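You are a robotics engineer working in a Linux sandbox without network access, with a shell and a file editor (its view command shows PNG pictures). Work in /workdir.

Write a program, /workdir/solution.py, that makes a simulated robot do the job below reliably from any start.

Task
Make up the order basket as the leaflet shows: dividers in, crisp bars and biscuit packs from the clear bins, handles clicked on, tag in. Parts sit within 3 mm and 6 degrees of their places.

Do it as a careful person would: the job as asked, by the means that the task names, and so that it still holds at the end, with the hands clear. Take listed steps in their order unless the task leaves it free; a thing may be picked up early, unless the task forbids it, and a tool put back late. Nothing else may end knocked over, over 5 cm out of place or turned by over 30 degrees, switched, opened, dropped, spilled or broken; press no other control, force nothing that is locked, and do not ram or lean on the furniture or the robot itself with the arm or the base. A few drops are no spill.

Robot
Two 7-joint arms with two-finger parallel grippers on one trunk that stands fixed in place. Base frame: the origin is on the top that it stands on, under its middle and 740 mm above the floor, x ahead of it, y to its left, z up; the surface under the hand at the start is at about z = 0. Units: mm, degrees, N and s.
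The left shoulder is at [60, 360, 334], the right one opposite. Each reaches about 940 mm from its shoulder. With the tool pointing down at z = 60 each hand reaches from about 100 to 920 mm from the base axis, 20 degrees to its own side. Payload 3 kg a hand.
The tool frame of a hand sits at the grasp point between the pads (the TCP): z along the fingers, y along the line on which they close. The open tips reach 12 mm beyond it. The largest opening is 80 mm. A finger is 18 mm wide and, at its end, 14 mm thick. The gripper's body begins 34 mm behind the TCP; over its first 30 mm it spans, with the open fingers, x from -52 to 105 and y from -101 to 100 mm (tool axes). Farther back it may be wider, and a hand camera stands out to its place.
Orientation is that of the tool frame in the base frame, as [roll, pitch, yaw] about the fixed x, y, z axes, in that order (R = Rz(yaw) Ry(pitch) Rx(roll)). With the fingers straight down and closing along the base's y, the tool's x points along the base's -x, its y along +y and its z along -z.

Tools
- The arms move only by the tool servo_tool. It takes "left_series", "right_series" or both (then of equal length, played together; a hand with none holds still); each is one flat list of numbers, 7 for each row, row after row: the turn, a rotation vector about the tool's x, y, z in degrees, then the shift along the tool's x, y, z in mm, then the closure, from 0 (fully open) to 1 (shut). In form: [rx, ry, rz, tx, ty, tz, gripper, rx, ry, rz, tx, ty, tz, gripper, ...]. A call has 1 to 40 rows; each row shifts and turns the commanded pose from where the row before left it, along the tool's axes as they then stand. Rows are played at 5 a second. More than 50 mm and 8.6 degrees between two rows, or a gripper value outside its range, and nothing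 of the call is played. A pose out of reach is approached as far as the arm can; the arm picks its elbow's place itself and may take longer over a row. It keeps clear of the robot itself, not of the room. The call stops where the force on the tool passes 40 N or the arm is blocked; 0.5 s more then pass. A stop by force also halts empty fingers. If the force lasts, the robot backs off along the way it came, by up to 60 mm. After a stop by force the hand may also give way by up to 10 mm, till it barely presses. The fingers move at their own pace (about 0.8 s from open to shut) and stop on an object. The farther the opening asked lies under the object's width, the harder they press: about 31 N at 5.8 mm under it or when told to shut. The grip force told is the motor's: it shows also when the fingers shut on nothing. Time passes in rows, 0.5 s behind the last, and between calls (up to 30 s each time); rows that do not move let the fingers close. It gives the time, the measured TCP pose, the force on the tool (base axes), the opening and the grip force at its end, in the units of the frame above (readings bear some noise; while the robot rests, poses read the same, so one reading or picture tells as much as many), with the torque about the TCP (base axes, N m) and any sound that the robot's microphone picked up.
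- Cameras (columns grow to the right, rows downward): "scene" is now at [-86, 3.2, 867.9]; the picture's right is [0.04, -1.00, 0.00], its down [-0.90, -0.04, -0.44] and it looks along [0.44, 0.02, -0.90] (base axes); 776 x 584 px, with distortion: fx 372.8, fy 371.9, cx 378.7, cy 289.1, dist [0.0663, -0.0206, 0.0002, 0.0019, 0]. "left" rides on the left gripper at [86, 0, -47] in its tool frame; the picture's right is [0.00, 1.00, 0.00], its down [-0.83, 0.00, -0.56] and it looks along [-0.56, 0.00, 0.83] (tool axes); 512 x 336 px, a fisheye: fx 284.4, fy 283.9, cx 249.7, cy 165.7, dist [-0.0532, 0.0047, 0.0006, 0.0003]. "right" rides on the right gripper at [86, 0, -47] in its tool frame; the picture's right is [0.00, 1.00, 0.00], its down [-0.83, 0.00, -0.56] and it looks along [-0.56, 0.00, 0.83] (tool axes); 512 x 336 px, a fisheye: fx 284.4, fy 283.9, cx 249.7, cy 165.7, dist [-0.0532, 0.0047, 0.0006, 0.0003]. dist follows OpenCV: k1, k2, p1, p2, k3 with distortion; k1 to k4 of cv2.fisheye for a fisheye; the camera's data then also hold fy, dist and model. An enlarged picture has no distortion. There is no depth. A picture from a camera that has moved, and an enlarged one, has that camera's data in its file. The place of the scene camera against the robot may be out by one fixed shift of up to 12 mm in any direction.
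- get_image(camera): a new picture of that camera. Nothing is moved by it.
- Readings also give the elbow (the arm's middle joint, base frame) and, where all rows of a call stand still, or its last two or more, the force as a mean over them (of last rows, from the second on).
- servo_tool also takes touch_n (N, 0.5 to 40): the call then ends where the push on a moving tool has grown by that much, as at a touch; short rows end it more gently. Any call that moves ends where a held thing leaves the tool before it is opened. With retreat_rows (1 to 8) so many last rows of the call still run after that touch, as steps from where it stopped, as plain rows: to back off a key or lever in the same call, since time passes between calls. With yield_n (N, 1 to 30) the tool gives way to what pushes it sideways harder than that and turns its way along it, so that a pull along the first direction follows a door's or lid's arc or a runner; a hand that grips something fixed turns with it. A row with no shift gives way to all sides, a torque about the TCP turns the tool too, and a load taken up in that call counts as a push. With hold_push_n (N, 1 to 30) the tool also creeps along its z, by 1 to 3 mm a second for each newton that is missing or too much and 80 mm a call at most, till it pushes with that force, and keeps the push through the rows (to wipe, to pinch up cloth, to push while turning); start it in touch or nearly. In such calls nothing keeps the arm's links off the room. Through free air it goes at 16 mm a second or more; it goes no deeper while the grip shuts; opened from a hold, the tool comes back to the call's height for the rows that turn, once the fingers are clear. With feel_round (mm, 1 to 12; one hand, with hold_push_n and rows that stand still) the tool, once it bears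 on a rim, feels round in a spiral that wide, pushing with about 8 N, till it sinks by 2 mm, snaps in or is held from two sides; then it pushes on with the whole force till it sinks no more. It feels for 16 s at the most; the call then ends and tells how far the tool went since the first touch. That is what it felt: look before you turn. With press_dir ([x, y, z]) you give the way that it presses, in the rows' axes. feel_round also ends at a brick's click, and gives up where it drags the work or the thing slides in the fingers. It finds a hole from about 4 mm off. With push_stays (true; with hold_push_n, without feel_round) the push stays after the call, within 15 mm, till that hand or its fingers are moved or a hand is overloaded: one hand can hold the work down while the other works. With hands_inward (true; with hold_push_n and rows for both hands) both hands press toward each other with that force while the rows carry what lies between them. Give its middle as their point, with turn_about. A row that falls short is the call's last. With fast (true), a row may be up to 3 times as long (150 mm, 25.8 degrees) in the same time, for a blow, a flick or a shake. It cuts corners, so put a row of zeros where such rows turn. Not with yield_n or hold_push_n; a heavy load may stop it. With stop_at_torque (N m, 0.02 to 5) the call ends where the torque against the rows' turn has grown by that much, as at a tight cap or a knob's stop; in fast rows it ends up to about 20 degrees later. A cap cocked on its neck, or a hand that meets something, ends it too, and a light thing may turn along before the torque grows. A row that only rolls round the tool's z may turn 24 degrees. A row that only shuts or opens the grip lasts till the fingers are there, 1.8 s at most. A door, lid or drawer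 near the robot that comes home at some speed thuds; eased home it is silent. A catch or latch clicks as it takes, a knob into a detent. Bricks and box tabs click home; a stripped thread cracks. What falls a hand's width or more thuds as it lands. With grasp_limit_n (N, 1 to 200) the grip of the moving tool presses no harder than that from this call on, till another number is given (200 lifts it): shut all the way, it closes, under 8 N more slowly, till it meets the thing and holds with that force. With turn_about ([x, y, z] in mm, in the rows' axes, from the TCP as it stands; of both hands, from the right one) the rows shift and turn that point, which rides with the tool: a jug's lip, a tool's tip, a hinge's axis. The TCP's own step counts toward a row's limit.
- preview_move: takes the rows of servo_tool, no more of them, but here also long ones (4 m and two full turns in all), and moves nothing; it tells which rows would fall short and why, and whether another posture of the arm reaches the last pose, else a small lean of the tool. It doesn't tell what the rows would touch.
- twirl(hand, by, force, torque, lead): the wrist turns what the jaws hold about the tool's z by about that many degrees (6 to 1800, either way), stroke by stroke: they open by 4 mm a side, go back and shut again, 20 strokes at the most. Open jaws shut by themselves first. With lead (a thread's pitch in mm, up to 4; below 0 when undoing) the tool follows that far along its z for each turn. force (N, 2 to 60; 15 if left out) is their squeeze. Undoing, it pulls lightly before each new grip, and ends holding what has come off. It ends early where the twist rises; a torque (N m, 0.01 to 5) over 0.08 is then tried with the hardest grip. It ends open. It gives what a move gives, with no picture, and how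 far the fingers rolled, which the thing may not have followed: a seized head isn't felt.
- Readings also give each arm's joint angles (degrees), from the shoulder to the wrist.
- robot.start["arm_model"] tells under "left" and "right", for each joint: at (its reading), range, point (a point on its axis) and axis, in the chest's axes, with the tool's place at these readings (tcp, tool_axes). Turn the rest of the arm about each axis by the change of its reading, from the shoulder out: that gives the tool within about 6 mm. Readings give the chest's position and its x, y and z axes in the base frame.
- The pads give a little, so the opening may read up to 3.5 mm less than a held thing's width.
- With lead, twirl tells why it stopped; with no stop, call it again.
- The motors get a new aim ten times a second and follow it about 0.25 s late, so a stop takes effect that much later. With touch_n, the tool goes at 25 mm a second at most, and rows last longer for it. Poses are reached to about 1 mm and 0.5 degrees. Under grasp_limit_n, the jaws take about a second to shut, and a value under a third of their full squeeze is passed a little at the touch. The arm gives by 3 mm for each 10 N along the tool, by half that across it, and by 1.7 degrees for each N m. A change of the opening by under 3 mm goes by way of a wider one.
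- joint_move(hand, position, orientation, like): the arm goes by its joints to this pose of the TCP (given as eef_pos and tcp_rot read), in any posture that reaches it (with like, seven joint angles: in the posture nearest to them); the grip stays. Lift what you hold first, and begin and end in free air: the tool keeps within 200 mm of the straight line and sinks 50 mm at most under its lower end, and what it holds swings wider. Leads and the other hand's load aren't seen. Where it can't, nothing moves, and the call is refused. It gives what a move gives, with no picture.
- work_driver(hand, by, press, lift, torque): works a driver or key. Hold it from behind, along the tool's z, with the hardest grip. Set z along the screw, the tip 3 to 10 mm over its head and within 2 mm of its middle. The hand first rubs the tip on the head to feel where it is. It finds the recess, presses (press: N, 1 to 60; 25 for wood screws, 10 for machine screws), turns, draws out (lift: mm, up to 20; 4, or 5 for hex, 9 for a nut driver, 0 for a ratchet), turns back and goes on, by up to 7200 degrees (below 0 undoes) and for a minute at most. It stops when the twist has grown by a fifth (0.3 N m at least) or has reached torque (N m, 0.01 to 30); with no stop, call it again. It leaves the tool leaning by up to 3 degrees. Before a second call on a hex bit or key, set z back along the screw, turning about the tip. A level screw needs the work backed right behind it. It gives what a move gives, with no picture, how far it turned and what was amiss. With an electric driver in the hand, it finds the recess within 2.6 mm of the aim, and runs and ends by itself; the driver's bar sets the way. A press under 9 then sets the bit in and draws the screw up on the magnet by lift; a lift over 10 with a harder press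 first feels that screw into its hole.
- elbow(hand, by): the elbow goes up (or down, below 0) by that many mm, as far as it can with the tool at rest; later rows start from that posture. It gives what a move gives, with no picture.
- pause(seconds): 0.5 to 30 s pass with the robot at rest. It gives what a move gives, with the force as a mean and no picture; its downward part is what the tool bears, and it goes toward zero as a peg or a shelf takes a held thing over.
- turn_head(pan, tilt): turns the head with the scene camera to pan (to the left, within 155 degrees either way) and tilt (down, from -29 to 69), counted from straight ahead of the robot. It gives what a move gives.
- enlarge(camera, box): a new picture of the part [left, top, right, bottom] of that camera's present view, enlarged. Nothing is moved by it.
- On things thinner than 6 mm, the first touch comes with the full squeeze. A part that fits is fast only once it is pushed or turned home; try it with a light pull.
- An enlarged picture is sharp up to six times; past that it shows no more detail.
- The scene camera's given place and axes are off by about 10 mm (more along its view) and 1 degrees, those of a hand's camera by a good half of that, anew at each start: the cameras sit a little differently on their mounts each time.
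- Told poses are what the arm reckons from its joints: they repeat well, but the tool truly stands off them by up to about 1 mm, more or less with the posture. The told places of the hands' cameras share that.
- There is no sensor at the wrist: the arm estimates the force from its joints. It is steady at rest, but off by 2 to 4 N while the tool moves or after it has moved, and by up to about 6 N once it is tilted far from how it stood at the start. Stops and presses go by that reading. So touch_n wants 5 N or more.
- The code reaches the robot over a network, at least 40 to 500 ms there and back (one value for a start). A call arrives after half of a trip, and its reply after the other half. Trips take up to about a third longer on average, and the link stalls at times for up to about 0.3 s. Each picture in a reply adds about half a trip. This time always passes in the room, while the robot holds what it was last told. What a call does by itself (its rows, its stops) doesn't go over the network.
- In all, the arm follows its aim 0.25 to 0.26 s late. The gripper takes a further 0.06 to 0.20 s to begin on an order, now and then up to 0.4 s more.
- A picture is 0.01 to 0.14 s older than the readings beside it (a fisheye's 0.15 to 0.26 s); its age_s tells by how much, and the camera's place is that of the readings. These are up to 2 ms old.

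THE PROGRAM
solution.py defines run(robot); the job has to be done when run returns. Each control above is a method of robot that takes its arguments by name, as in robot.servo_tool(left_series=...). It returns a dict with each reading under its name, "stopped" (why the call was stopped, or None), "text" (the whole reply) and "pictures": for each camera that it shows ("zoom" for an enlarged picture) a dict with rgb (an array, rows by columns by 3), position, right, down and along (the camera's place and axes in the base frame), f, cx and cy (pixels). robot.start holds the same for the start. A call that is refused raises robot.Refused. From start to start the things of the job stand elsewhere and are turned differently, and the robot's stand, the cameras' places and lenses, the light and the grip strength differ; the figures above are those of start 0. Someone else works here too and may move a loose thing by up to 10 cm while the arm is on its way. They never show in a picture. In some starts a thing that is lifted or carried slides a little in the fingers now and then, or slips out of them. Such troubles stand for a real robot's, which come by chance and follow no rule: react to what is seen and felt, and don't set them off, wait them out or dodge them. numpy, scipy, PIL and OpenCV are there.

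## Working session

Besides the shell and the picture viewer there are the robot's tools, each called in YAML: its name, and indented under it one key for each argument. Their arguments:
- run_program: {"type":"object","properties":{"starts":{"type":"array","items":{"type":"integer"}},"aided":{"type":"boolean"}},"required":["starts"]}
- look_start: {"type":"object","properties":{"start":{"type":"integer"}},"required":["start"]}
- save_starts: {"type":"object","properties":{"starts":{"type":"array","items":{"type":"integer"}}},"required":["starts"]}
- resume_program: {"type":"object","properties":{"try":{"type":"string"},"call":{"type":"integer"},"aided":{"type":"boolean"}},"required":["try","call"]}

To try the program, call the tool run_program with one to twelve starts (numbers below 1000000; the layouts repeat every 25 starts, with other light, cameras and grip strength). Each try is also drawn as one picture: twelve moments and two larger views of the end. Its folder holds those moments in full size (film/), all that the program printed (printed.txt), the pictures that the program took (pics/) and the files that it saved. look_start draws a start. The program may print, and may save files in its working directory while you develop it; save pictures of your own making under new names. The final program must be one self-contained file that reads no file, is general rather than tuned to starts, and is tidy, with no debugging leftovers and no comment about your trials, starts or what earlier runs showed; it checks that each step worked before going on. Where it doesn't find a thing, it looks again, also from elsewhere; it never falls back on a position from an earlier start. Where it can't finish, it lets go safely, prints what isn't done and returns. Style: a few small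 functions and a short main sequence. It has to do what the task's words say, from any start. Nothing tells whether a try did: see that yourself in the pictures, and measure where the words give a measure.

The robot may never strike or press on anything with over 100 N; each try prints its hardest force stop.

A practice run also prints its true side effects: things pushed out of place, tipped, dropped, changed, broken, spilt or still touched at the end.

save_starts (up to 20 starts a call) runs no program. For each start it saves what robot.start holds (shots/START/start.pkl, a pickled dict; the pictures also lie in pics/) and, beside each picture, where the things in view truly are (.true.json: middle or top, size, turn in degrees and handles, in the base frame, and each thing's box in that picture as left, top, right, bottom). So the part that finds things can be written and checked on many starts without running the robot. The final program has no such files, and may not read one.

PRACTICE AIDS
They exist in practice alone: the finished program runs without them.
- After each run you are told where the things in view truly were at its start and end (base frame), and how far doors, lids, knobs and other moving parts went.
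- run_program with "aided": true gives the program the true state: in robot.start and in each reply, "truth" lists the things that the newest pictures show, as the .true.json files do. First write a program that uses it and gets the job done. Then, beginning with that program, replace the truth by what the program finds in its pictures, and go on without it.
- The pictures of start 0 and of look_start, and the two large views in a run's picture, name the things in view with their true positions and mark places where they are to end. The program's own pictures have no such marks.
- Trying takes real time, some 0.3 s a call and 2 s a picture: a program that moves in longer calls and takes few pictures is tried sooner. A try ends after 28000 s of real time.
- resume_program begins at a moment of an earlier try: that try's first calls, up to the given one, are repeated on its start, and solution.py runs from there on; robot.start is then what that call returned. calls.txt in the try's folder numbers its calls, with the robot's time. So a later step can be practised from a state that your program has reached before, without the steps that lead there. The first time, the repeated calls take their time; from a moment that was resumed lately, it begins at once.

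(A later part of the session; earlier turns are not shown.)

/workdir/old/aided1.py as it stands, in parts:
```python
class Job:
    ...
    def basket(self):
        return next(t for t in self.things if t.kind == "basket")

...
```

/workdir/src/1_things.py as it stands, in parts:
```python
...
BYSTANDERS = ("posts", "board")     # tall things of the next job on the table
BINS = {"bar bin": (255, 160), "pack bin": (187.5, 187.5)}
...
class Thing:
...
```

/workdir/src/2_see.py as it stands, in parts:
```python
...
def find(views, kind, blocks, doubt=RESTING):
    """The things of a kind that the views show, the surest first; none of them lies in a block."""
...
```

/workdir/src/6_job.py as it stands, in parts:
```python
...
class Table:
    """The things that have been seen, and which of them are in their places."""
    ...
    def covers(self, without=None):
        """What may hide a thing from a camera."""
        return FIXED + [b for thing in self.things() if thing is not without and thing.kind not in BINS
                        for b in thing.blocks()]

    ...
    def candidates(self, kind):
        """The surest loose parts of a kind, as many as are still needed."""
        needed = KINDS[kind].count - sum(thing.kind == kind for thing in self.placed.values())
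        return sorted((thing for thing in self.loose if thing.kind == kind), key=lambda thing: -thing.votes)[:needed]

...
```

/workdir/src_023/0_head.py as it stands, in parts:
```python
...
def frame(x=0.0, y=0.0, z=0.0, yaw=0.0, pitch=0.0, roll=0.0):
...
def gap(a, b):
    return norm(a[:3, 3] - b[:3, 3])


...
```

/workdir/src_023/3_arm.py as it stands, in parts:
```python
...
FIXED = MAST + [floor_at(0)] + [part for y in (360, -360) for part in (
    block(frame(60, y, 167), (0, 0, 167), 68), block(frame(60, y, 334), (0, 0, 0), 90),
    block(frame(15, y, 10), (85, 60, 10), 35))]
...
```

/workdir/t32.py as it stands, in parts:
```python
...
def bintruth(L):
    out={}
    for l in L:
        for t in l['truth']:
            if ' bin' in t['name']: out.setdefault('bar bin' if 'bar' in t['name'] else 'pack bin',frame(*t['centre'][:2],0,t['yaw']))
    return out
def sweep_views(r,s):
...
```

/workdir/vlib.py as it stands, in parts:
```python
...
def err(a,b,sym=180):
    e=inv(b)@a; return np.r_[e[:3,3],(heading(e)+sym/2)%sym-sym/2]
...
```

run_program:
  starts: [201,204,205,211,212,214,217,219,220,221,222,223]
  aided: true

```text
start 201: the program ran to its end; ended at 135 s after 60 calls; force stops 0; side effects: none; picture: runs/027_start201/film.png
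truly, at the start (base frame, mm): small order basket middle [278.0, 114.0, 39.0], turned -90.0 degrees; basket divider middle [479.0, 251.0, 46.0], turned -86.0 degrees; basket divider middle [497.0, -18.0, 46.0], turned -86.0 degrees; pick-up tag middle [488.0, 116.0, 34.0], turned -86.0 degrees; crisp bar middle [395.0, 625.0, 14.0], turned -177.0 degrees; crisp bar middle [284.0, 500.0, 18.0], turned 105.0 degrees; crisp bar middle [586.0, 353.0, 14.0], turned -14.0 degrees; crisp bar middle [297.0, 402.0, 18.0], turned -92.0 degrees; milk biscuit pack middle [136.0, -6.0, 15.0], turned 90.0 degrees; milk biscuit pack middle [361.0, -189.0, 19.0], turned -93.0 degrees; peach biscuit pack middle [99.0, -198.0, 15.0], turned 16.0 degrees; peach biscuit pack middle [633.0, -299.0, 15.0], turned -92.0 degrees; clip-on handle middle [476.0, 460.0, 53.0], turned -1.0 degrees; clip-on handle middle [457.0, -255.0, 53.0], turned -2.0 degrees; leaflet middle [656.0, 38.0, 133.0], turned -94.0 degrees; divider holder middle [488.0, 116.0, 10.0], turned -86.0 degrees
truly, at the end (base frame, mm): small order basket middle [278.0, 114.0, 39.0], turned -90.0 degrees; basket divider middle [479.0, 251.0, 46.0], turned -86.0 degrees; basket divider middle [497.0, -18.0, 46.0], turned -86.0 degrees; pick-up tag middle [488.0, 116.0, 34.0], turned -86.0 degrees; crisp bar middle [395.0, 625.0, 14.0], turned -177.0 degrees; crisp bar middle [284.0, 500.0, 18.0], turned 105.0 degrees; crisp bar middle [586.0, 353.0, 14.0], turned -14.0 degrees; crisp bar middle [297.0, 402.0, 18.0], turned -92.0 degrees; milk biscuit pack middle [136.0, -6.0, 15.0], turned 90.0 degrees; milk biscuit pack middle [361.0, -189.0, 19.0], turned -93.0 degrees; peach biscuit pack middle [99.0, -198.0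, 15.0], turned 16.0 degrees; peach biscuit pack middle [633.0, -299.0, 15.0], turned -92.0 degrees; clip-on handle middle [476.0, 460.0, 53.0], turned -1.0 degrees; clip-on handle middle [457.0, -255.0, 53.0], turned -2.0 degrees; divider holder middle [488.0, 116.0, 10.0], turned -86.0 degrees

start 204: the program ran to its end; ended at 133 s after 60 calls; force stops 0; side effects: none; picture: runs/027_start204/film.png
truly, at the start (base frame, mm): small order basket middle [332.0, -6.0, 39.0], turned -90.0 degrees; basket divider middle [470.0, 155.0, 46.0], turned -90.0 degrees; basket divider middle [468.0, -115.0, 46.0], turned -90.0 degrees; pick-up tag middle [469.0, 20.0, 34.0], turned -90.0 degrees; crisp bar middle [331.0, 425.0, 18.0], turned -94.0 degrees; crisp bar middle [90.0, 122.0, 14.0], turned 139.0 degrees; crisp bar middle [318.0, 311.0, 18.0], turned -95.0 degrees; crisp bar middle [143.0, -19.0, 14.0], turned -19.0 degrees; milk biscuit pack middle [276.0, -305.0, 19.0], turned 110.0 degrees; milk biscuit pack middle [134.0, -147.0, 15.0], turned -28.0 degrees; peach biscuit pack middle [612.0, -330.0, 15.0], turned -21.0 degrees; peach biscuit pack middle [227.0, -469.0, 15.0], turned 67.0 degrees; clip-on handle middle [498.0, 366.0, 53.0], turned -10.0 degrees; clip-on handle middle [453.0, -344.0, 53.0], turned 5.0 degrees; leaflet middle [648.0, -43.0, 133.0], turned -94.0 degrees; left handle holder middle [498.0, 366.0, 10.0], turned -100.0 degrees
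truly, at the end (base frame, mm): small order basket middle [332.0, -6.0, 39.0], turned -90.0 degrees; basket divider middle [470.0, 155.0, 46.0], turned -90.0 degrees; basket divider middle [468.0, -115.0, 46.0], turned -90.0 degrees; pick-up tag middle [469.0, 20.0, 34.0], turned -90.0 degrees; crisp bar middle [331.0, 425.0, 18.0], turned -94.0 degrees; crisp bar middle [90.0, 122.0, 14.0], turned 139.0 degrees; crisp bar middle [318.0, 311.0, 18.0], turned -95.0 degrees; crisp bar middle [143.0, -19.0, 14.0], turned -19.0 degrees; milk biscuit pack middle [276.0, -305.0, 19.0], turned 110.0 degrees; milk biscuit pack middle [134.0, -147.0, 15.0], turned -28.0 degrees; peach biscuit pack middle [612.0, -330.0, 15.0], turned -21.0 degrees; peach biscuit pack middle [227.0, -469.0, 15.0], turned 67.0 degrees; clip-on handle middle [498.0, 366.0, 53.0], turned -10.0 degrees; clip-on handle middle [453.0, -344.0, 53.0], turned 5.0 degrees; divider holder middle [469.0, 20.0, 10.0], turned -90.0 degrees; leaflet middle [648.0, -43.0, 133.0], turned -94.0 degrees

start 205: the program ran to its end; ended at 132 s after 53 calls; force stops 0; side effects: none; picture: runs/027_start205/film.png
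truly, at the start (base frame, mm): small order basket middle [322.0, -109.0, 39.0], turned -91.0 degrees; basket divider middle [473.0, 49.0, 46.0], turned -90.0 degrees; basket divider middle [471.0, -221.0, 46.0], turned -90.0 degrees; pick-up tag middle [472.0, -86.0, 34.0], turned -90.0 degrees; crisp bar middle [313.0, 339.0, 18.0], turned -90.0 degrees; crisp bar middle [125.0, 124.0, 14.0], turned -6.0 degrees; crisp bar middle [310.0, 225.0, 18.0], turned -90.0 degrees; crisp bar middle [308.0, 168.0, 18.0], turned -94.0 degrees; milk biscuit pack middle [255.0, -385.0, 19.0], turned -172.0 degrees; milk biscuit pack middle [346.0, -388.0, 19.0], turned -1.0 degrees; peach biscuit pack middle [173.0, -144.0, 15.0], turned -164.0 degrees; peach biscuit pack middle [285.0, -563.0, 15.0], turned 5.0 degrees; clip-on handle middle [489.0, 268.0, 53.0], turned 29.0 degrees; clip-on handle middle [487.0, -446.0, 53.0], turned -30.0 degrees; leaflet middle [626.0, -96.0, 133.0], turned -95.0 degrees; left handle holder middle [489.0, 268.0, 10.0], turned -61.0 degrees
truly, at the end (base frame, mm): small order basket middle [322.0, -109.0, 39.0], turned -91.0 degrees; basket divider middle [473.0, 49.0, 46.0], turned -90.0 degrees; basket divider middle [471.0, -221.0, 46.0], turned -90.0 degrees; pick-up tag middle [472.0, -86.0, 34.0], turned -90.0 degrees; crisp bar middle [313.0, 339.0, 18.0], turned -90.0 degrees; crisp bar middle [125.0, 124.0, 14.0], turned -6.0 degrees; crisp bar middle [310.0, 225.0, 18.0], turned -90.0 degrees; crisp bar middle [308.0, 168.0, 18.0], turned -94.0 degrees; milk biscuit pack middle [255.0, -385.0, 19.0], turned -172.0 degrees; milk biscuit pack middle [346.0, -388.0, 19.0], turned -1.0 degrees; peach biscuit pack middle [173.0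, -144.0, 15.0], turned -164.0 degrees; peach biscuit pack middle [285.0, -563.0, 15.0], turned 5.0 degrees; clip-on handle middle [489.0, 268.0, 53.0], turned 29.0 degrees; clip-on handle middle [487.0, -446.0, 53.0], turned -30.0 degrees; divider holder middle [472.0, -86.0, 10.0], turned -90.0 degrees; leaflet middle [626.0, -96.0, 133.0], turned -95.0 degrees

start 211: the program ran to its end; ended at 103 s after 41 calls; force stops 0; side effects: none; picture: runs/027_start211/film.png
truly, at the start (base frame, mm): small order basket middle [323.0, -288.0, 39.0], turned -94.0 degrees; basket divider middle [492.0, -155.0, 46.0], turned -90.0 degrees; basket divider middle [490.0, -425.0, 46.0], turned -90.0 degrees; pick-up tag middle [491.0, -290.0, 34.0], turned -90.0 degrees; crisp bar middle [207.0, 144.0, 18.0], turned -75.0 degrees; crisp bar middle [220.0, 89.0, 18.0], turned -78.0 degrees; crisp bar middle [233.0, 34.0, 18.0], turned -75.0 degrees; crisp bar middle [587.0, 60.0, 14.0], turned -158.0 degrees; milk biscuit pack middle [632.0, -578.0, 15.0], turned -123.0 degrees; milk biscuit pack middle [292.0, -648.0, 19.0], turned 166.0 degrees; peach biscuit pack middle [189.0, -581.0, 15.0], turned 122.0 degrees; peach biscuit pack middle [375.0, -700.0, 19.0], turned -87.0 degrees; clip-on handle middle [416.0, 103.0, 53.0], turned 15.0 degrees; clip-on handle middle [477.0, -644.0, 53.0], turned 1.0 degrees; leaflet middle [666.0, -284.0, 133.0], turned -90.0 degrees; low biscuit pack bin middle [329.0, -659.0, 18.0], turned -89.0 degrees
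truly, at the end (base frame, mm): small order basket middle [323.0, -288.0, 39.0], turned -94.0 degrees; basket divider middle [492.0, -155.0, 46.0], turned -90.0 degrees; basket divider middle [490.0, -425.0, 46.0], turned -90.0 degrees; pick-up tag middle [491.0, -290.0, 34.0], turned -90.0 degrees; crisp bar middle [207.0, 144.0, 18.0], turned -75.0 degrees; crisp bar middle [220.0, 89.0, 18.0], turned -78.0 degrees; crisp bar middle [233.0, 34.0, 18.0], turned -75.0 degrees; crisp bar middle [587.0, 60.0, 14.0], turned -158.0 degrees; milk biscuit pack middle [632.0, -578.0, 15.0], turned -123.0 degrees; milk biscuit pack middle [292.0, -648.0, 19.0], turned 166.0 degrees; peach biscuit pack middle [189.0, -581.0, 15.0], turned 122.0 degrees; peach biscuit pack middle [375.0, -700.0, 19.0], turned -87.0 degrees; clip-on handle middle [416.0, 103.0, 53.0], turned 15.0 degrees; clip-on handle middle [477.0, -644.0, 53.0], turned 1.0 degrees; divider holder middle [491.0, -290.0, 10.0], turned -90.0 degrees; leaflet middle [666.0, -284.0, 133.0], turned -90.0 degrees

start 212: the program ran to its end; ended at 127 s after 56 calls; force stops 0; side effects: none; picture: runs/027_start212/film.png
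truly, at the start (base frame, mm): small order basket middle [330.0, -87.0, 39.0], turned -87.0 degrees; basket divider middle [479.0, 53.0, 46.0], turned -89.0 degrees; basket divider middle [484.0, -217.0, 46.0], turned -89.0 degrees; pick-up tag middle [482.0, -82.0, 34.0], turned -89.0 degrees; crisp bar middle [325.0, 352.0, 18.0], turned -86.0 degrees; crisp bar middle [327.0, 295.0, 18.0], turned -89.0 degrees; crisp bar middle [120.0, 127.0, 14.0], turned -22.0 degrees; crisp bar middle [322.0, 164.0, 18.0], turned 96.0 degrees; milk biscuit pack middle [364.0, -592.0, 15.0], turned -128.0 degrees; milk biscuit pack middle [109.0, -125.0, 15.0], turned 23.0 degrees; peach biscuit pack middle [361.0, -435.0, 19.0], turned -88.0 degrees; clip-on handle middle [486.0, 260.0, 53.0], turned 18.0 degrees; clip-on handle middle [484.0, -475.0, 53.0], turned -15.0 degrees; left handle holder middle [486.0, 260.0, 10.0], turned -72.0 degrees; leaflet middle [640.0, -110.0, 133.0], turned -96.0 degrees; low crisp bar bin middle [327.0, 267.0, 18.0], turned -88.0 degrees
truly, at the end (base frame, mm): small order basket middle [330.0, -87.0, 39.0], turned -87.0 degrees; basket divider middle [479.0, 53.0, 46.0], turned -89.0 degrees; basket divider middle [484.0, -217.0, 46.0], turned -89.0 degrees; pick-up tag middle [482.0, -82.0, 34.0], turned -89.0 degrees; crisp bar middle [325.0, 352.0, 18.0], turned -86.0 degrees; crisp bar middle [327.0, 295.0, 18.0], turned -89.0 degrees; crisp bar middle [120.0, 127.0, 14.0], turned -22.0 degrees; crisp bar middle [322.0, 164.0, 18.0], turned 96.0 degrees; milk biscuit pack middle [364.0, -592.0, 15.0], turned -128.0 degrees; milk biscuit pack middle [109.0, -125.0, 15.0], turned 23.0 degrees; peach biscuit pack middle [131.0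, -544.0, 15.0], turned 104.0 degrees; peach biscuit pack middle [361.0, -435.0, 19.0], turned -88.0 degrees; clip-on handle middle [486.0, 260.0, 53.0], turned 18.0 degrees; clip-on handle middle [484.0, -475.0, 53.0], turned -15.0 degrees; divider holder middle [482.0, -82.0, 10.0], turned -89.0 degrees; leaflet middle [640.0, -110.0, 133.0], turned -96.0 degrees

start 214: the program ran to its end; ended at 122 s after 54 calls; force stops 0; side effects: none; picture: runs/027_start214/film.png
truly, at the start (base frame, mm): small order basket middle [320.0, -195.0, 39.0], turned -90.0 degrees; basket divider middle [451.0, -44.0, 46.0], turned -90.0 degrees; basket divider middle [453.0, -314.0, 46.0], turned -90.0 degrees; pick-up tag middle [452.0, -179.0, 34.0], turned -90.0 degrees; crisp bar middle [397.0, 161.0, 14.0], turned 16.0 degrees; crisp bar middle [262.0, 217.0, 18.0], turned -94.0 degrees; crisp bar middle [182.0, -140.0, 14.0], turned -7.0 degrees; crisp bar middle [255.0, 103.0, 18.0], turned -95.0 degrees; milk biscuit pack middle [530.0, -427.0, 15.0], turned -179.0 degrees; milk biscuit pack middle [348.0, -479.0, 19.0], turned 120.0 degrees; peach biscuit pack middle [177.0, -485.0, 15.0], turned 129.0 degrees; peach biscuit pack middle [357.0, -563.0, 19.0], turned -93.0 degrees; clip-on handle middle [520.0, 179.0, 53.0], turned -21.0 degrees; clip-on handle middle [463.0, -548.0, 53.0], turned 2.0 degrees; right handle holder middle [463.0, -548.0, 10.0], turned -88.0 degrees; low biscuit pack bin middle [315.0, -517.0, 18.0], turned -95.0 degrees
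truly, at the end (base frame, mm): small order basket middle [320.0, -195.0, 39.0], turned -90.0 degrees; basket divider middle [451.0, -44.0, 46.0], turned -90.0 degrees; basket divider middle [453.0, -314.0, 46.0], turned -90.0 degrees; pick-up tag middle [452.0, -179.0, 34.0], turned -90.0 degrees; crisp bar middle [397.0, 161.0, 14.0], turned 16.0 degrees; crisp bar middle [262.0, 217.0, 18.0], turned -94.0 degrees; crisp bar middle [182.0, -140.0, 14.0], turned -7.0 degrees; crisp bar middle [255.0, 103.0, 18.0], turned -95.0 degrees; milk biscuit pack middle [530.0, -427.0, 15.0], turned -179.0 degrees; milk biscuit pack middle [348.0, -479.0, 19.0], turned 120.0 degrees; peach biscuit pack middle [177.0, -485.0, 15.0], turned 129.0 degrees; peach biscuit pack middle [357.0, -563.0, 19.0], turned -93.0 degrees; clip-on handle middle [520.0, 179.0, 53.0], turned -21.0 degrees; clip-on handle middle [463.0, -548.0, 53.0], turned 2.0 degrees; divider holder middle [452.0, -179.0, 10.0], turned -90.0 degrees; leaflet middle [668.0, -209.0, 133.0], turned -90.0 degrees

start 217: the program ran to its end; ended at 104 s after 40 calls; force stops 0; side effects: none; picture: runs/027_start217/film.png
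truly, at the start (base frame, mm): small order basket middle [325.0, -373.0, 39.0], turned -91.0 degrees; basket divider middle [499.0, -277.0, 46.0], turned -94.0 degrees; basket divider middle [478.0, -547.0, 46.0], turned -94.0 degrees; pick-up tag middle [488.0, -412.0, 34.0], turned -94.0 degrees; crisp bar middle [305.0, 76.0, 18.0], turned -93.0 degrees; crisp bar middle [300.0, 19.0, 18.0], turned -96.0 degrees; crisp bar middle [294.0, -38.0, 18.0], turned -94.0 degrees; crisp bar middle [289.0, -94.0, 18.0], turned -97.0 degrees; milk biscuit pack middle [348.0, -732.0, 19.0], turned -28.0 degrees; milk biscuit pack middle [56.0, -672.0, 15.0], turned 82.0 degrees; peach biscuit pack middle [301.0, -887.0, 15.0], turned 8.0 degrees; peach biscuit pack middle [133.0, -515.0, 15.0], turned -158.0 degrees; clip-on handle middle [490.0, -63.0, 53.0], turned -5.0 degrees; clip-on handle middle [513.0, -767.0, 53.0], turned 13.0 degrees; left handle holder middle [490.0, -63.0, 10.0], turned -95.0 degrees; low biscuit pack bin middle [310.0, -710.0, 18.0], turned -90.0 degrees
truly, at the end (base frame, mm): small order basket middle [325.0, -373.0, 39.0], turned -91.0 degrees; basket divider middle [499.0, -277.0, 46.0], turned -94.0 degrees; basket divider middle [478.0, -547.0, 46.0], turned -94.0 degrees; pick-up tag middle [488.0, -412.0, 34.0], turned -94.0 degrees; crisp bar middle [305.0, 76.0, 18.0], turned -93.0 degrees; crisp bar middle [300.0, 19.0, 18.0], turned -96.0 degrees; crisp bar middle [294.0, -38.0, 18.0], turned -94.0 degrees; crisp bar middle [289.0, -94.0, 18.0], turned -97.0 degrees; milk biscuit pack middle [348.0, -732.0, 19.0], turned -28.0 degrees; milk biscuit pack middle [56.0, -672.0, 15.0], turned 82.0 degrees; peach biscuit pack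 middle [301.0, -887.0, 15.0], turned 8.0 degrees; peach biscuit pack middle [133.0, -515.0, 15.0], turned -158.0 degrees; clip-on handle middle [490.0, -63.0, 53.0], turned -5.0 degrees; clip-on handle middle [513.0, -767.0, 53.0], turned 13.0 degrees; divider holder middle [488.0, -412.0, 10.0], turned -94.0 degrees; leaflet middle [670.0, -390.0, 133.0], turned -91.0 degrees

start 219: the program ran to its end; ended at 99 s after 40 calls; force stops 0; side effects: none; picture: runs/027_start219/film.png
truly, at the start (base frame, mm): small order basket middle [352.0, -506.0, 39.0], turned -92.0 degrees; basket divider middle [514.0, -374.0, 46.0], turned -93.0 degrees; basket divider middle [499.0, -644.0, 46.0], turned -93.0 degrees; pick-up tag middle [506.0, -509.0, 34.0], turned -93.0 degrees; crisp bar middle [600.0, -169.0, 14.0], turned -24.0 degrees; crisp bar middle [335.0, -144.0, 18.0], turned 102.0 degrees; crisp bar middle [185.0, -128.0, 14.0], turned 13.0 degrees; crisp bar middle [337.0, -225.0, 18.0], turned -95.0 degrees; milk biscuit pack middle [117.0, -589.0, 15.0], turned 54.0 degrees; milk biscuit pack middle [355.0, -768.0, 19.0], turned -92.0 degrees; peach biscuit pack middle [69.0, -775.0, 15.0], turned -4.0 degrees; peach biscuit pack middle [127.0, -929.0, 15.0], turned 141.0 degrees; clip-on handle middle [465.0, -150.0, 53.0], turned 0.0 degrees; clip-on handle middle [506.0, -862.0, 53.0], turned 25.0 degrees; left handle holder middle [465.0, -150.0, 10.0], turned -90.0 degrees; low biscuit pack bin middle [310.0, -810.0, 18.0], turned -90.0 degrees
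truly, at the end (base frame, mm): small order basket middle [352.0, -506.0, 39.0], turned -92.0 degrees; basket divider middle [514.0, -374.0, 46.0], turned -93.0 degrees; basket divider middle [499.0, -644.0, 46.0], turned -93.0 degrees; pick-up tag middle [506.0, -509.0, 34.0], turned -93.0 degrees; crisp bar middle [600.0, -169.0, 14.0], turned -24.0 degrees; crisp bar middle [335.0, -144.0, 18.0], turned 102.0 degrees; crisp bar middle [185.0, -128.0, 14.0], turned 13.0 degrees; crisp bar middle [337.0, -225.0, 18.0], turned -95.0 degrees; milk biscuit pack middle [117.0, -589.0, 15.0], turned 54.0 degrees; milk biscuit pack middle [355.0, -768.0, 19.0], turned -92.0 degrees; peach biscuit pack middle [69.0, -775.0, 15.0], turned -4.0 degrees; peach biscuit pack middle [127.0, -929.0, 15.0], turned 141.0 degrees; clip-on handle middle [465.0, -150.0, 53.0], turned 0.0 degrees; clip-on handle middle [506.0, -862.0, 53.0], turned 25.0 degrees; divider holder middle [506.0, -509.0, 10.0], turned -93.0 degrees; leaflet middle [662.0, -476.0, 133.0], turned -92.0 degrees

start 220: the program ran to its end; ended at 119 s after 54 calls; force stops 0; side effects: none; picture: runs/027_start220/film.png
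truly, at the start (base frame, mm): small order basket middle [322.0, -89.0, 39.0], turned -91.0 degrees; basket divider middle [458.0, 49.0, 46.0], turned -90.0 degrees; basket divider middle [457.0, -221.0, 46.0], turned -90.0 degrees; pick-up tag middle [457.0, -86.0, 34.0], turned -90.0 degrees; crisp bar middle [405.0, 400.0, 14.0], turned 87.0 degrees; crisp bar middle [315.0, 279.0, 18.0], turned -91.0 degrees; crisp bar middle [530.0, 192.0, 14.0], turned -12.0 degrees; crisp bar middle [172.0, 112.0, 14.0], turned -167.0 degrees; milk biscuit pack middle [241.0, -390.0, 19.0], turned -83.0 degrees; milk biscuit pack middle [117.0, -171.0, 15.0], turned 44.0 degrees; peach biscuit pack middle [530.0, -291.0, 15.0], turned 11.0 degrees; peach biscuit pack middle [554.0, -408.0, 15.0], turned 6.0 degrees; clip-on handle middle [456.0, 240.0, 53.0], turned -2.0 degrees; clip-on handle middle [441.0, -470.0, 53.0], turned 0.0 degrees; left handle holder middle [456.0, 240.0, 10.0], turned -92.0 degrees; leaflet middle [674.0, -95.0, 133.0], turned -90.0 degrees
truly, at the end (base frame, mm): small order basket middle [322.0, -89.0, 39.0], turned -91.0 degrees; basket divider middle [458.0, 49.0, 46.0], turned -90.0 degrees; basket divider middle [457.0, -221.0, 46.0], turned -90.0 degrees; pick-up tag middle [457.0, -86.0, 34.0], turned -90.0 degrees; crisp bar middle [405.0, 400.0, 14.0], turned 87.0 degrees; crisp bar middle [315.0, 279.0, 18.0], turned -91.0 degrees; crisp bar middle [530.0, 192.0, 14.0], turned -12.0 degrees; crisp bar middle [172.0, 112.0, 14.0], turned -167.0 degrees; milk biscuit pack middle [241.0, -390.0, 19.0], turned -83.0 degrees; milk biscuit pack middle [117.0, -171.0, 15.0], turned 44.0 degrees; peach biscuit pack middle [530.0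, -291.0, 15.0], turned 11.0 degrees; peach biscuit pack middle [554.0, -408.0, 15.0], turned 6.0 degrees; clip-on handle middle [456.0, 240.0, 53.0], turned -2.0 degrees; clip-on handle middle [441.0, -470.0, 53.0], turned 0.0 degrees; divider holder middle [457.0, -86.0, 10.0], turned -90.0 degrees; leaflet middle [674.0, -95.0, 133.0], turned -90.0 degrees

start 221: the program ran to its end; ended at 100 s after 38 calls; force stops 0; side effects: none; picture: runs/027_start221/film.png
truly, at the start (base frame, mm): small order basket middle [326.0, -478.0, 39.0], turned -93.0 degrees; basket divider middle [492.0, -354.0, 46.0], turned -85.0 degrees; basket divider middle [514.0, -623.0, 46.0], turned -85.0 degrees; pick-up tag middle [503.0, -489.0, 34.0], turned -85.0 degrees; crisp bar middle [167.0, -40.0, 18.0], turned -74.0 degrees; crisp bar middle [181.0, -96.0, 18.0], turned -77.0 degrees; crisp bar middle [195.0, -151.0, 18.0], turned -75.0 degrees; crisp bar middle [208.0, -206.0, 18.0], turned -78.0 degrees; milk biscuit pack middle [185.0, -899.0, 15.0], turned -39.0 degrees; milk biscuit pack middle [167.0, -670.0, 15.0], turned -154.0 degrees; peach biscuit pack middle [349.0, -990.0, 15.0], turned -125.0 degrees; peach biscuit pack middle [370.0, -891.0, 19.0], turned -82.0 degrees; clip-on handle middle [422.0, -104.0, 53.0], turned 8.0 degrees; clip-on handle middle [505.0, -876.0, 53.0], turned 14.0 degrees; name board middle [475.0, 185.0, 44.0], turned -90.0 degrees; left handle holder middle [422.0, -104.0, 10.0], turned -82.0 degrees
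truly, at the end (base frame, mm): small order basket middle [326.0, -478.0, 39.0], turned -93.0 degrees; basket divider middle [492.0, -354.0, 46.0], turned -85.0 degrees; basket divider middle [514.0, -623.0, 46.0], turned -85.0 degrees; pick-up tag middle [503.0, -489.0, 34.0], turned -85.0 degrees; crisp bar middle [167.0, -40.0, 18.0], turned -74.0 degrees; crisp bar middle [181.0, -96.0, 18.0], turned -77.0 degrees; crisp bar middle [195.0, -151.0, 18.0], turned -75.0 degrees; crisp bar middle [208.0, -206.0, 18.0], turned -78.0 degrees; milk biscuit pack middle [185.0, -899.0, 15.0], turned -39.0 degrees; milk biscuit pack middle [167.0, -670.0, 15.0], turned -154.0 degrees; peach biscuit pack middle [349.0, -990.0, 15.0], turned -125.0 degrees; peach biscuit pack middle [370.0, -891.0, 19.0], turned -82.0 degrees; clip-on handle middle [422.0, -104.0, 53.0], turned 8.0 degrees; clip-on handle middle [505.0, -876.0, 53.0], turned 14.0 degrees; divider holder middle [503.0, -489.0, 10.0], turned -85.0 degrees; leaflet middle [674.0, -495.0, 133.0], turned -90.0 degrees

start 222: the program ran to its end; ended at 159 s after 60 calls; force stops 0; side effects: none; picture: runs/027_start222/film.png
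truly, at the start (base frame, mm): small order basket middle [321.0, 101.0, 39.0], turned -91.0 degrees; basket divider middle [454.0, 259.0, 46.0], turned -89.0 degrees; basket divider middle [458.0, -11.0, 46.0], turned -89.0 degrees; pick-up tag middle [456.0, 124.0, 34.0], turned -89.0 degrees; crisp bar middle [372.0, 642.0, 14.0], turned -105.0 degrees; crisp bar middle [288.0, 466.0, 18.0], turned -94.0 degrees; crisp bar middle [285.0, 409.0, 18.0], turned -91.0 degrees; crisp bar middle [441.0, 417.0, 14.0], turned -24.0 degrees; milk biscuit pack middle [110.0, -103.0, 15.0], turned 11.0 degrees; milk biscuit pack middle [304.0, -219.0, 19.0], turned -94.0 degrees; peach biscuit pack middle [155.0, -224.0, 15.0], turned 4.0 degrees; peach biscuit pack middle [310.0, -336.0, 15.0], turned -82.0 degrees; clip-on handle middle [520.0, 348.0, 53.0], turned 0.0 degrees; clip-on handle middle [478.0, -227.0, 53.0], turned -19.0 degrees; left handle holder middle [520.0, 348.0, 10.0], turned -90.0 degrees; leaflet middle [674.0, 105.0, 133.0], turned -90.0 degrees
truly, at the end (base frame, mm): small order basket middle [321.0, 101.0, 39.0], turned -91.0 degrees; basket divider middle [454.0, 259.0, 46.0], turned -89.0 degrees; basket divider middle [458.0, -11.0, 46.0], turned -89.0 degrees; pick-up tag middle [456.0, 124.0, 34.0], turned -89.0 degrees; crisp bar middle [372.0, 642.0, 14.0], turned -105.0 degrees; crisp bar middle [288.0, 466.0, 18.0], turned -94.0 degrees; crisp bar middle [285.0, 409.0, 18.0], turned -91.0 degrees; crisp bar middle [441.0, 417.0, 14.0], turned -24.0 degrees; milk biscuit pack middle [110.0, -103.0, 15.0], turned 11.0 degrees; milk biscuit pack middle [304.0, -219.0, 19.0], turned -94.0 degrees; peach biscuit pack middle [155.0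, -224.0, 15.0], turned 4.0 degrees; peach biscuit pack middle [310.0, -336.0, 15.0], turned -82.0 degrees; clip-on handle middle [520.0, 348.0, 53.0], turned 0.0 degrees; clip-on handle middle [478.0, -227.0, 53.0], turned -19.0 degrees; divider holder middle [456.0, 124.0, 10.0], turned -89.0 degrees; leaflet middle [674.0, 105.0, 133.0], turned -90.0 degrees

start 223: the program ran to its end; ended at 107 s after 41 calls; force stops 0; side effects: none; picture: runs/027_start223/film.png
truly, at the start (base frame, mm): small order basket middle [325.0, -295.0, 39.0], turned -90.0 degrees; basket divider middle [462.0, -169.0, 46.0], turned -85.0 degrees; basket divider middle [487.0, -438.0, 46.0], turned -85.0 degrees; pick-up tag middle [474.0, -303.0, 34.0], turned -85.0 degrees; crisp bar middle [318.0, 139.0, 18.0], turned -86.0 degrees; crisp bar middle [332.0, 83.0, 18.0], turned 100.0 degrees; crisp bar middle [114.0, -135.0, 14.0], turned 4.0 degrees; crisp bar middle [592.0, 35.0, 14.0], turned 166.0 degrees; milk biscuit pack middle [93.0, -527.0, 15.0], turned -22.0 degrees; milk biscuit pack middle [355.0, -568.0, 19.0], turned -92.0 degrees; peach biscuit pack middle [293.0, -755.0, 15.0], turned 107.0 degrees; peach biscuit pack middle [295.0, -663.0, 19.0], turned -93.0 degrees; clip-on handle middle [446.0, 46.0, 53.0], turned 1.0 degrees; clip-on handle middle [485.0, -646.0, 53.0], turned 16.0 degrees; left handle holder middle [446.0, 46.0, 10.0], turned -89.0 degrees; low biscuit pack bin middle [310.0, -610.0, 18.0], turned -90.0 degrees
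truly, at the end (base frame, mm): small order basket middle [325.0, -295.0, 39.0], turned -90.0 degrees; basket divider middle [462.0, -169.0, 46.0], turned -85.0 degrees; basket divider middle [487.0, -438.0, 46.0], turned -85.0 degrees; pick-up tag middle [474.0, -303.0, 34.0], turned -85.0 degrees; crisp bar middle [318.0, 139.0, 18.0], turned -86.0 degrees; crisp bar middle [332.0, 83.0, 18.0], turned 100.0 degrees; crisp bar middle [114.0, -135.0, 14.0], turned 4.0 degrees; crisp bar middle [592.0, 35.0, 14.0], turned 166.0 degrees; milk biscuit pack middle [93.0, -527.0, 15.0], turned -22.0 degrees; milk biscuit pack middle [355.0, -568.0, 19.0], turned -92.0 degrees; peach biscuit pack middle [293.0, -755.0, 15.0], turned 107.0 degrees; peach biscuit pack middle [295.0, -663.0, 19.0], turned -93.0 degrees; clip-on handle middle [446.0, 46.0, 53.0], turned 1.0 degrees; clip-on handle middle [485.0, -646.0, 53.0], turned 16.0 degrees; divider holder middle [474.0, -303.0, 10.0], turned -85.0 degrees; leaflet middle [665.0, -288.0, 133.0], turned -88.0 degrees
```

```bash
cd /workdir; for d in runs/027_*; do echo $d $(grep -h -E 'stock|REFUSED|Trace|Error' $d/trace.txt | sed -E 's/\)[0-9.]+//g; s/\(-?[0-9]+,-?[0-9]+ / /g; s/\(-?[0-9]+,-?[0-9]+$//' | cut -c1-200); done; cat plan_test.py
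```

```text
runs/027_start201 [59 t=105] stock ['right', 'left'] pos boa bas lea han han bar bar bar bar pea pea mil mil tag div div barB pacB
runs/027_start204 [59 t=102] stock ['right', 'left'] pos boa bas lea han han bar bar bar bar pea pea mil mil tag div div barB pacB
runs/027_start205 [52 t=102] stock ['right', 'left'] pos boa bas lea han han bar bar bar bar pea pea mil mil tag div div barB pacB
runs/027_start211 [40 t=73] stock ['right'] pos bas lea han han bar bar bar bar pea pea mil mil tag div div barB pacB
runs/027_start212 [55 t=97] stock ['right', 'left'] pos boa bas lea han han bar bar bar bar pea pea mil mil tag div div barB pacB
runs/027_start214 [53 t=92] stock ['right', 'left'] pos boa bas lea han han bar bar bar bar pea pea mil mil tag div div barB pacB
runs/027_start217 [39 t=73] stock ['right'] pos bas lea han han bar bar bar bar pea pea mil mil tag div div barB pacB
runs/027_start219 [39 t=69] stock ['right'] pos boa bas lea han han bar bar bar bar pea pea mil mil tag div div barB pacB
runs/027_start220 [53 t=88] stock ['right', 'left'] boa pos bas lea han han bar bar bar bar pea pea mil mil tag div div barB pacB
runs/027_start221 [37 t=70] stock ['right'] pos boa bas lea han han bar bar bar bar pea mil mil tag div div barB pacB
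runs/027_start222 [59 t=128] stock ['right', 'left'] boa pos bas lea han han bar bar bar bar pea pea mil mil tag div div barB pacB
runs/027_start223 [40 t=77] stock ['right'] pos bas lea han han bar bar bar bar pea pea mil mil tag div div barB pacB
from vlib import *
import json
def alltruth(s):
    th=[]
    for ss in (s,s+25):
      for c in ['scene','left','right']:
        try: d=json.load(open(f'shots/{ss}/pics/000_{c}.true.json'))
        except: continue
        for t in d['things']:
            if not any(o['name']==t['name'] and norm(np.subtract(o['centre'],t['centre']))<15 for o in th): th.append(t)
    return th
class R: pass
if __name__=='__main__':
  for s in map(int,sys.argv[1:]):
    r=R(); r.start=pickle.load(open(f'shots/{s}/start.pkl','rb')); W=[x for x in map(true_thing,alltruth(s)) if x]
    arms=[Arm(r,h) for h in('right','left')]
    for a in arms: a.joints=PARKED
    T=Table(); T.basket=[t for t in W if t.kind=='basket'][0]; B=T.basket.pose
    T.leaflet=min([t for t in W if t.kind=='leaflet']+[Thing('leaflet',frame(560,B[1,3]+150,0,-90))],key=lambda t:abs(t.pose[1,3]-B[1,3]))
    if abs(T.leaflet.pose[1,3]-B[1,3]-150)<1: T.leaflet.pose=frame(530 if s==15 else 575,B[1,3],0,-90)
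    T.loose=[t for t in W if t.kind in PARTS]
    arms=[a for a in arms if norm(B[:2,3]-a.linkage.points[0,:2])<700]
    print('==',s,[a.side for a in arms]); T0=time.time()
    for step,(kind,place) in enumerate(ORDER):
        t0=time.time(); todo=T.candidates(kind)
        if not todo: T.placed[step]=Thing(kind,T.place(step)); continue
        p=plan_carry({a:0 for a in arms},todo,T.landing(step),T.obstacles,[])
        if not p: print(kind,'NO PLAN',[t.pose[:2,3].tolist() for t in todo],'%.1fs'%(time.time()-t0)); th=todo[0]
        else:
            th,h=p.grasp[:2]
            if any(p.grasp[3:]) or h.width>70 or p.cost-(0 if KINDS[kind].stands else 4)>3 or len(sys.argv)==2: print(kind,th.pose[:2,3],p.arm.side[0],'cost %.1f pick %.1f'%(p.cost,p.way.cost),'hold',h.grip[[0,2],3],h.pitch,h.width,p.grasp[2:],'%.1fs'%(time.time()-t0))
        T.loose.remove(th); T.placed[step]=Thing(kind,T.place(step))
```

```bash
cd /workdir; cat > mktables.py <<'E'
from t32 import *
out={}
src=[(27,s) for s in (201,204,205,211,212,214,217,219,220,221,222,223)]+[(26,218),(20,100),(17,2),(19,103),(23,131),(21,107),(23,108),(21,109),(23,110),(23,138),(23,115),(23,116)]
for r,s in src:
    L,V,things=sweep_views(r,s)
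    T=Table(); T.basket=things[0]; T.leaflet=things[1]; T.loose=things[2:]
    for kind in BINS:
        taken=[t for t in T.things() if t.kind in ('basket','leaflet',*BINS)]
        if not T.candidates(kind): T.loose+=[t for t in find(V,kind,T.covers()) if all(gap(t.pose,o.pose)>150 for o in taken)][:1]
    for kind in BYSTANDERS: T.bystanders+=[t for t in find(V,kind,FIXED) if gap(t.pose,T.basket.pose)>520][:1]
    if s==221: T.loose.append(Thing('peach',frame(349,-990,2,-35)))
    workers=sorted({e['cam'] for e in L if not np.allclose(e['extra']['fix'],np.eye(4))}|{e['cam'] for e in L if 'measure_camera' in e['tag']},reverse=True)
    out[s%25]=dict(things=[(t.kind,t.pose) for t in T.things()],by=[(t.kind,t.pose) for t in T.bystanders],workers=workers)
    BT=bintruth(L)
    print(s,workers,len(T.loose),[(t.kind,err(t.pose,BT[t.kind],90)[[0,1,3]].round(1).tolist() if t.kind in BT else None) for t in T.loose if t.kind in BINS],flush=True)
pickle.dump(out,open('tables.pkl','wb'))
E
OMP_NUM_THREADS=1 python3 mktables.py
```

```text
201 ['right', 'left'] 15 [('bar bin', [-0.4, -1.3, 0.6]), ('pack bin', [2.5, -0.6, 0.7])]
204 ['right', 'left'] 15 [('bar bin', [-0.1, 0.2, -0.4]), ('pack bin', [0.8, 0.5, 0.0])]
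205 ['right', 'left'] 15 [('bar bin', None), ('pack bin', [1.9, 0.6, 0.4])]
211 ['right'] 15 [('bar bin', [-3.1, 0.1, 0.4]), ('pack bin', [3.2, 0.5, -0.1])]
212 ['right', 'left'] 15 [('bar bin', [1.0, 1.5, -0.5]), ('pack bin', [0.8, 2.5, 1.0])]
214 ['right', 'left'] 15 [('bar bin', [-1.6, -1.8, -0.2]), ('pack bin', [1.7, 1.7, 0.5])]
217 ['right'] 15 [('bar bin', [-3.4, -6.4, 0.7]), ('pack bin', [0.5, 1.4, 0.9])]
219 ['right'] 15 [('bar bin', None), ('pack bin', [5.9, -0.9, -0.5])]
220 ['right', 'left'] 15 [('bar bin', [-2.6, 0.2, -0.2]), ('pack bin', [1.2, -0.1, -0.1])]
221 ['right'] 15 [('bar bin', [-2.0, -0.5, -0.0]), ('pack bin', [8.5, 1.1, 0.7])]
222 ['right', 'left'] 15 [('bar bin', [-1.3, -1.0, 0.0]), ('pack bin', [-1.2, -1.8, 0.2])]
223 ['right'] 15 [('bar bin', [-0.4, -1.2, 0.1]), ('pack bin', [4.6, -0.7, 0.0])]
218 ['right'] 15 [('bar bin', [-2.5, 5.4, -0.7]), ('pack bin', [1.0, -1.0, -0.0])]
100 ['right', 'left'] 14 [('bar bin', [0.0, -0.5, 0.0])]
2 ['right', 'left'] 14 [('bar bin', [-0.6, -1.2, 0.3])]
103 ['right'] 15 [('bar bin', [0.5, -0.6, 0.6]), ('pack bin', [0.1, -0.7, 0.1])]
131 ['right', 'left'] 15 [('bar bin', [1.4, -0.8, -0.2]), ('pack bin', [3.9, -0.3, 0.2])]
107 ['right', 'left'] 15 [('bar bin', [0.3, 0.3, 0.1]), ('pack bin', [3.5, 2.2, 0.3])]
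108 ['right', 'left'] 15 [('bar bin', [-1.1, -1.4, 0.2]), ('pack bin', [3.2, 0.7, -0.2])]
109 ['right', 'left'] 15 [('bar bin', [-0.3, -1.1, 0.6]), ('pack bin', [4.0, 2.7, 0.1])]
110 ['right', 'left'] 15 [('bar bin', [-0.7, 0.5, -0.2]), ('pack bin', [-0.0, -0.9, 0.2])]
138 ['right'] 15 [('bar bin', [-2.5, 2.9, -0.3]), ('pack bin', [0.3, -1.2, -0.4])]
115 ['right'] 15 [('bar bin', [-1.1, -1.0, 0.2]), ('pack bin', [5.0, 1.0, -0.1])]
116 ['right'] 15 [('bar bin', [-0.2, -0.4, -0.1]), ('pack bin', [-0.5, -0.7, 0.5])]
```

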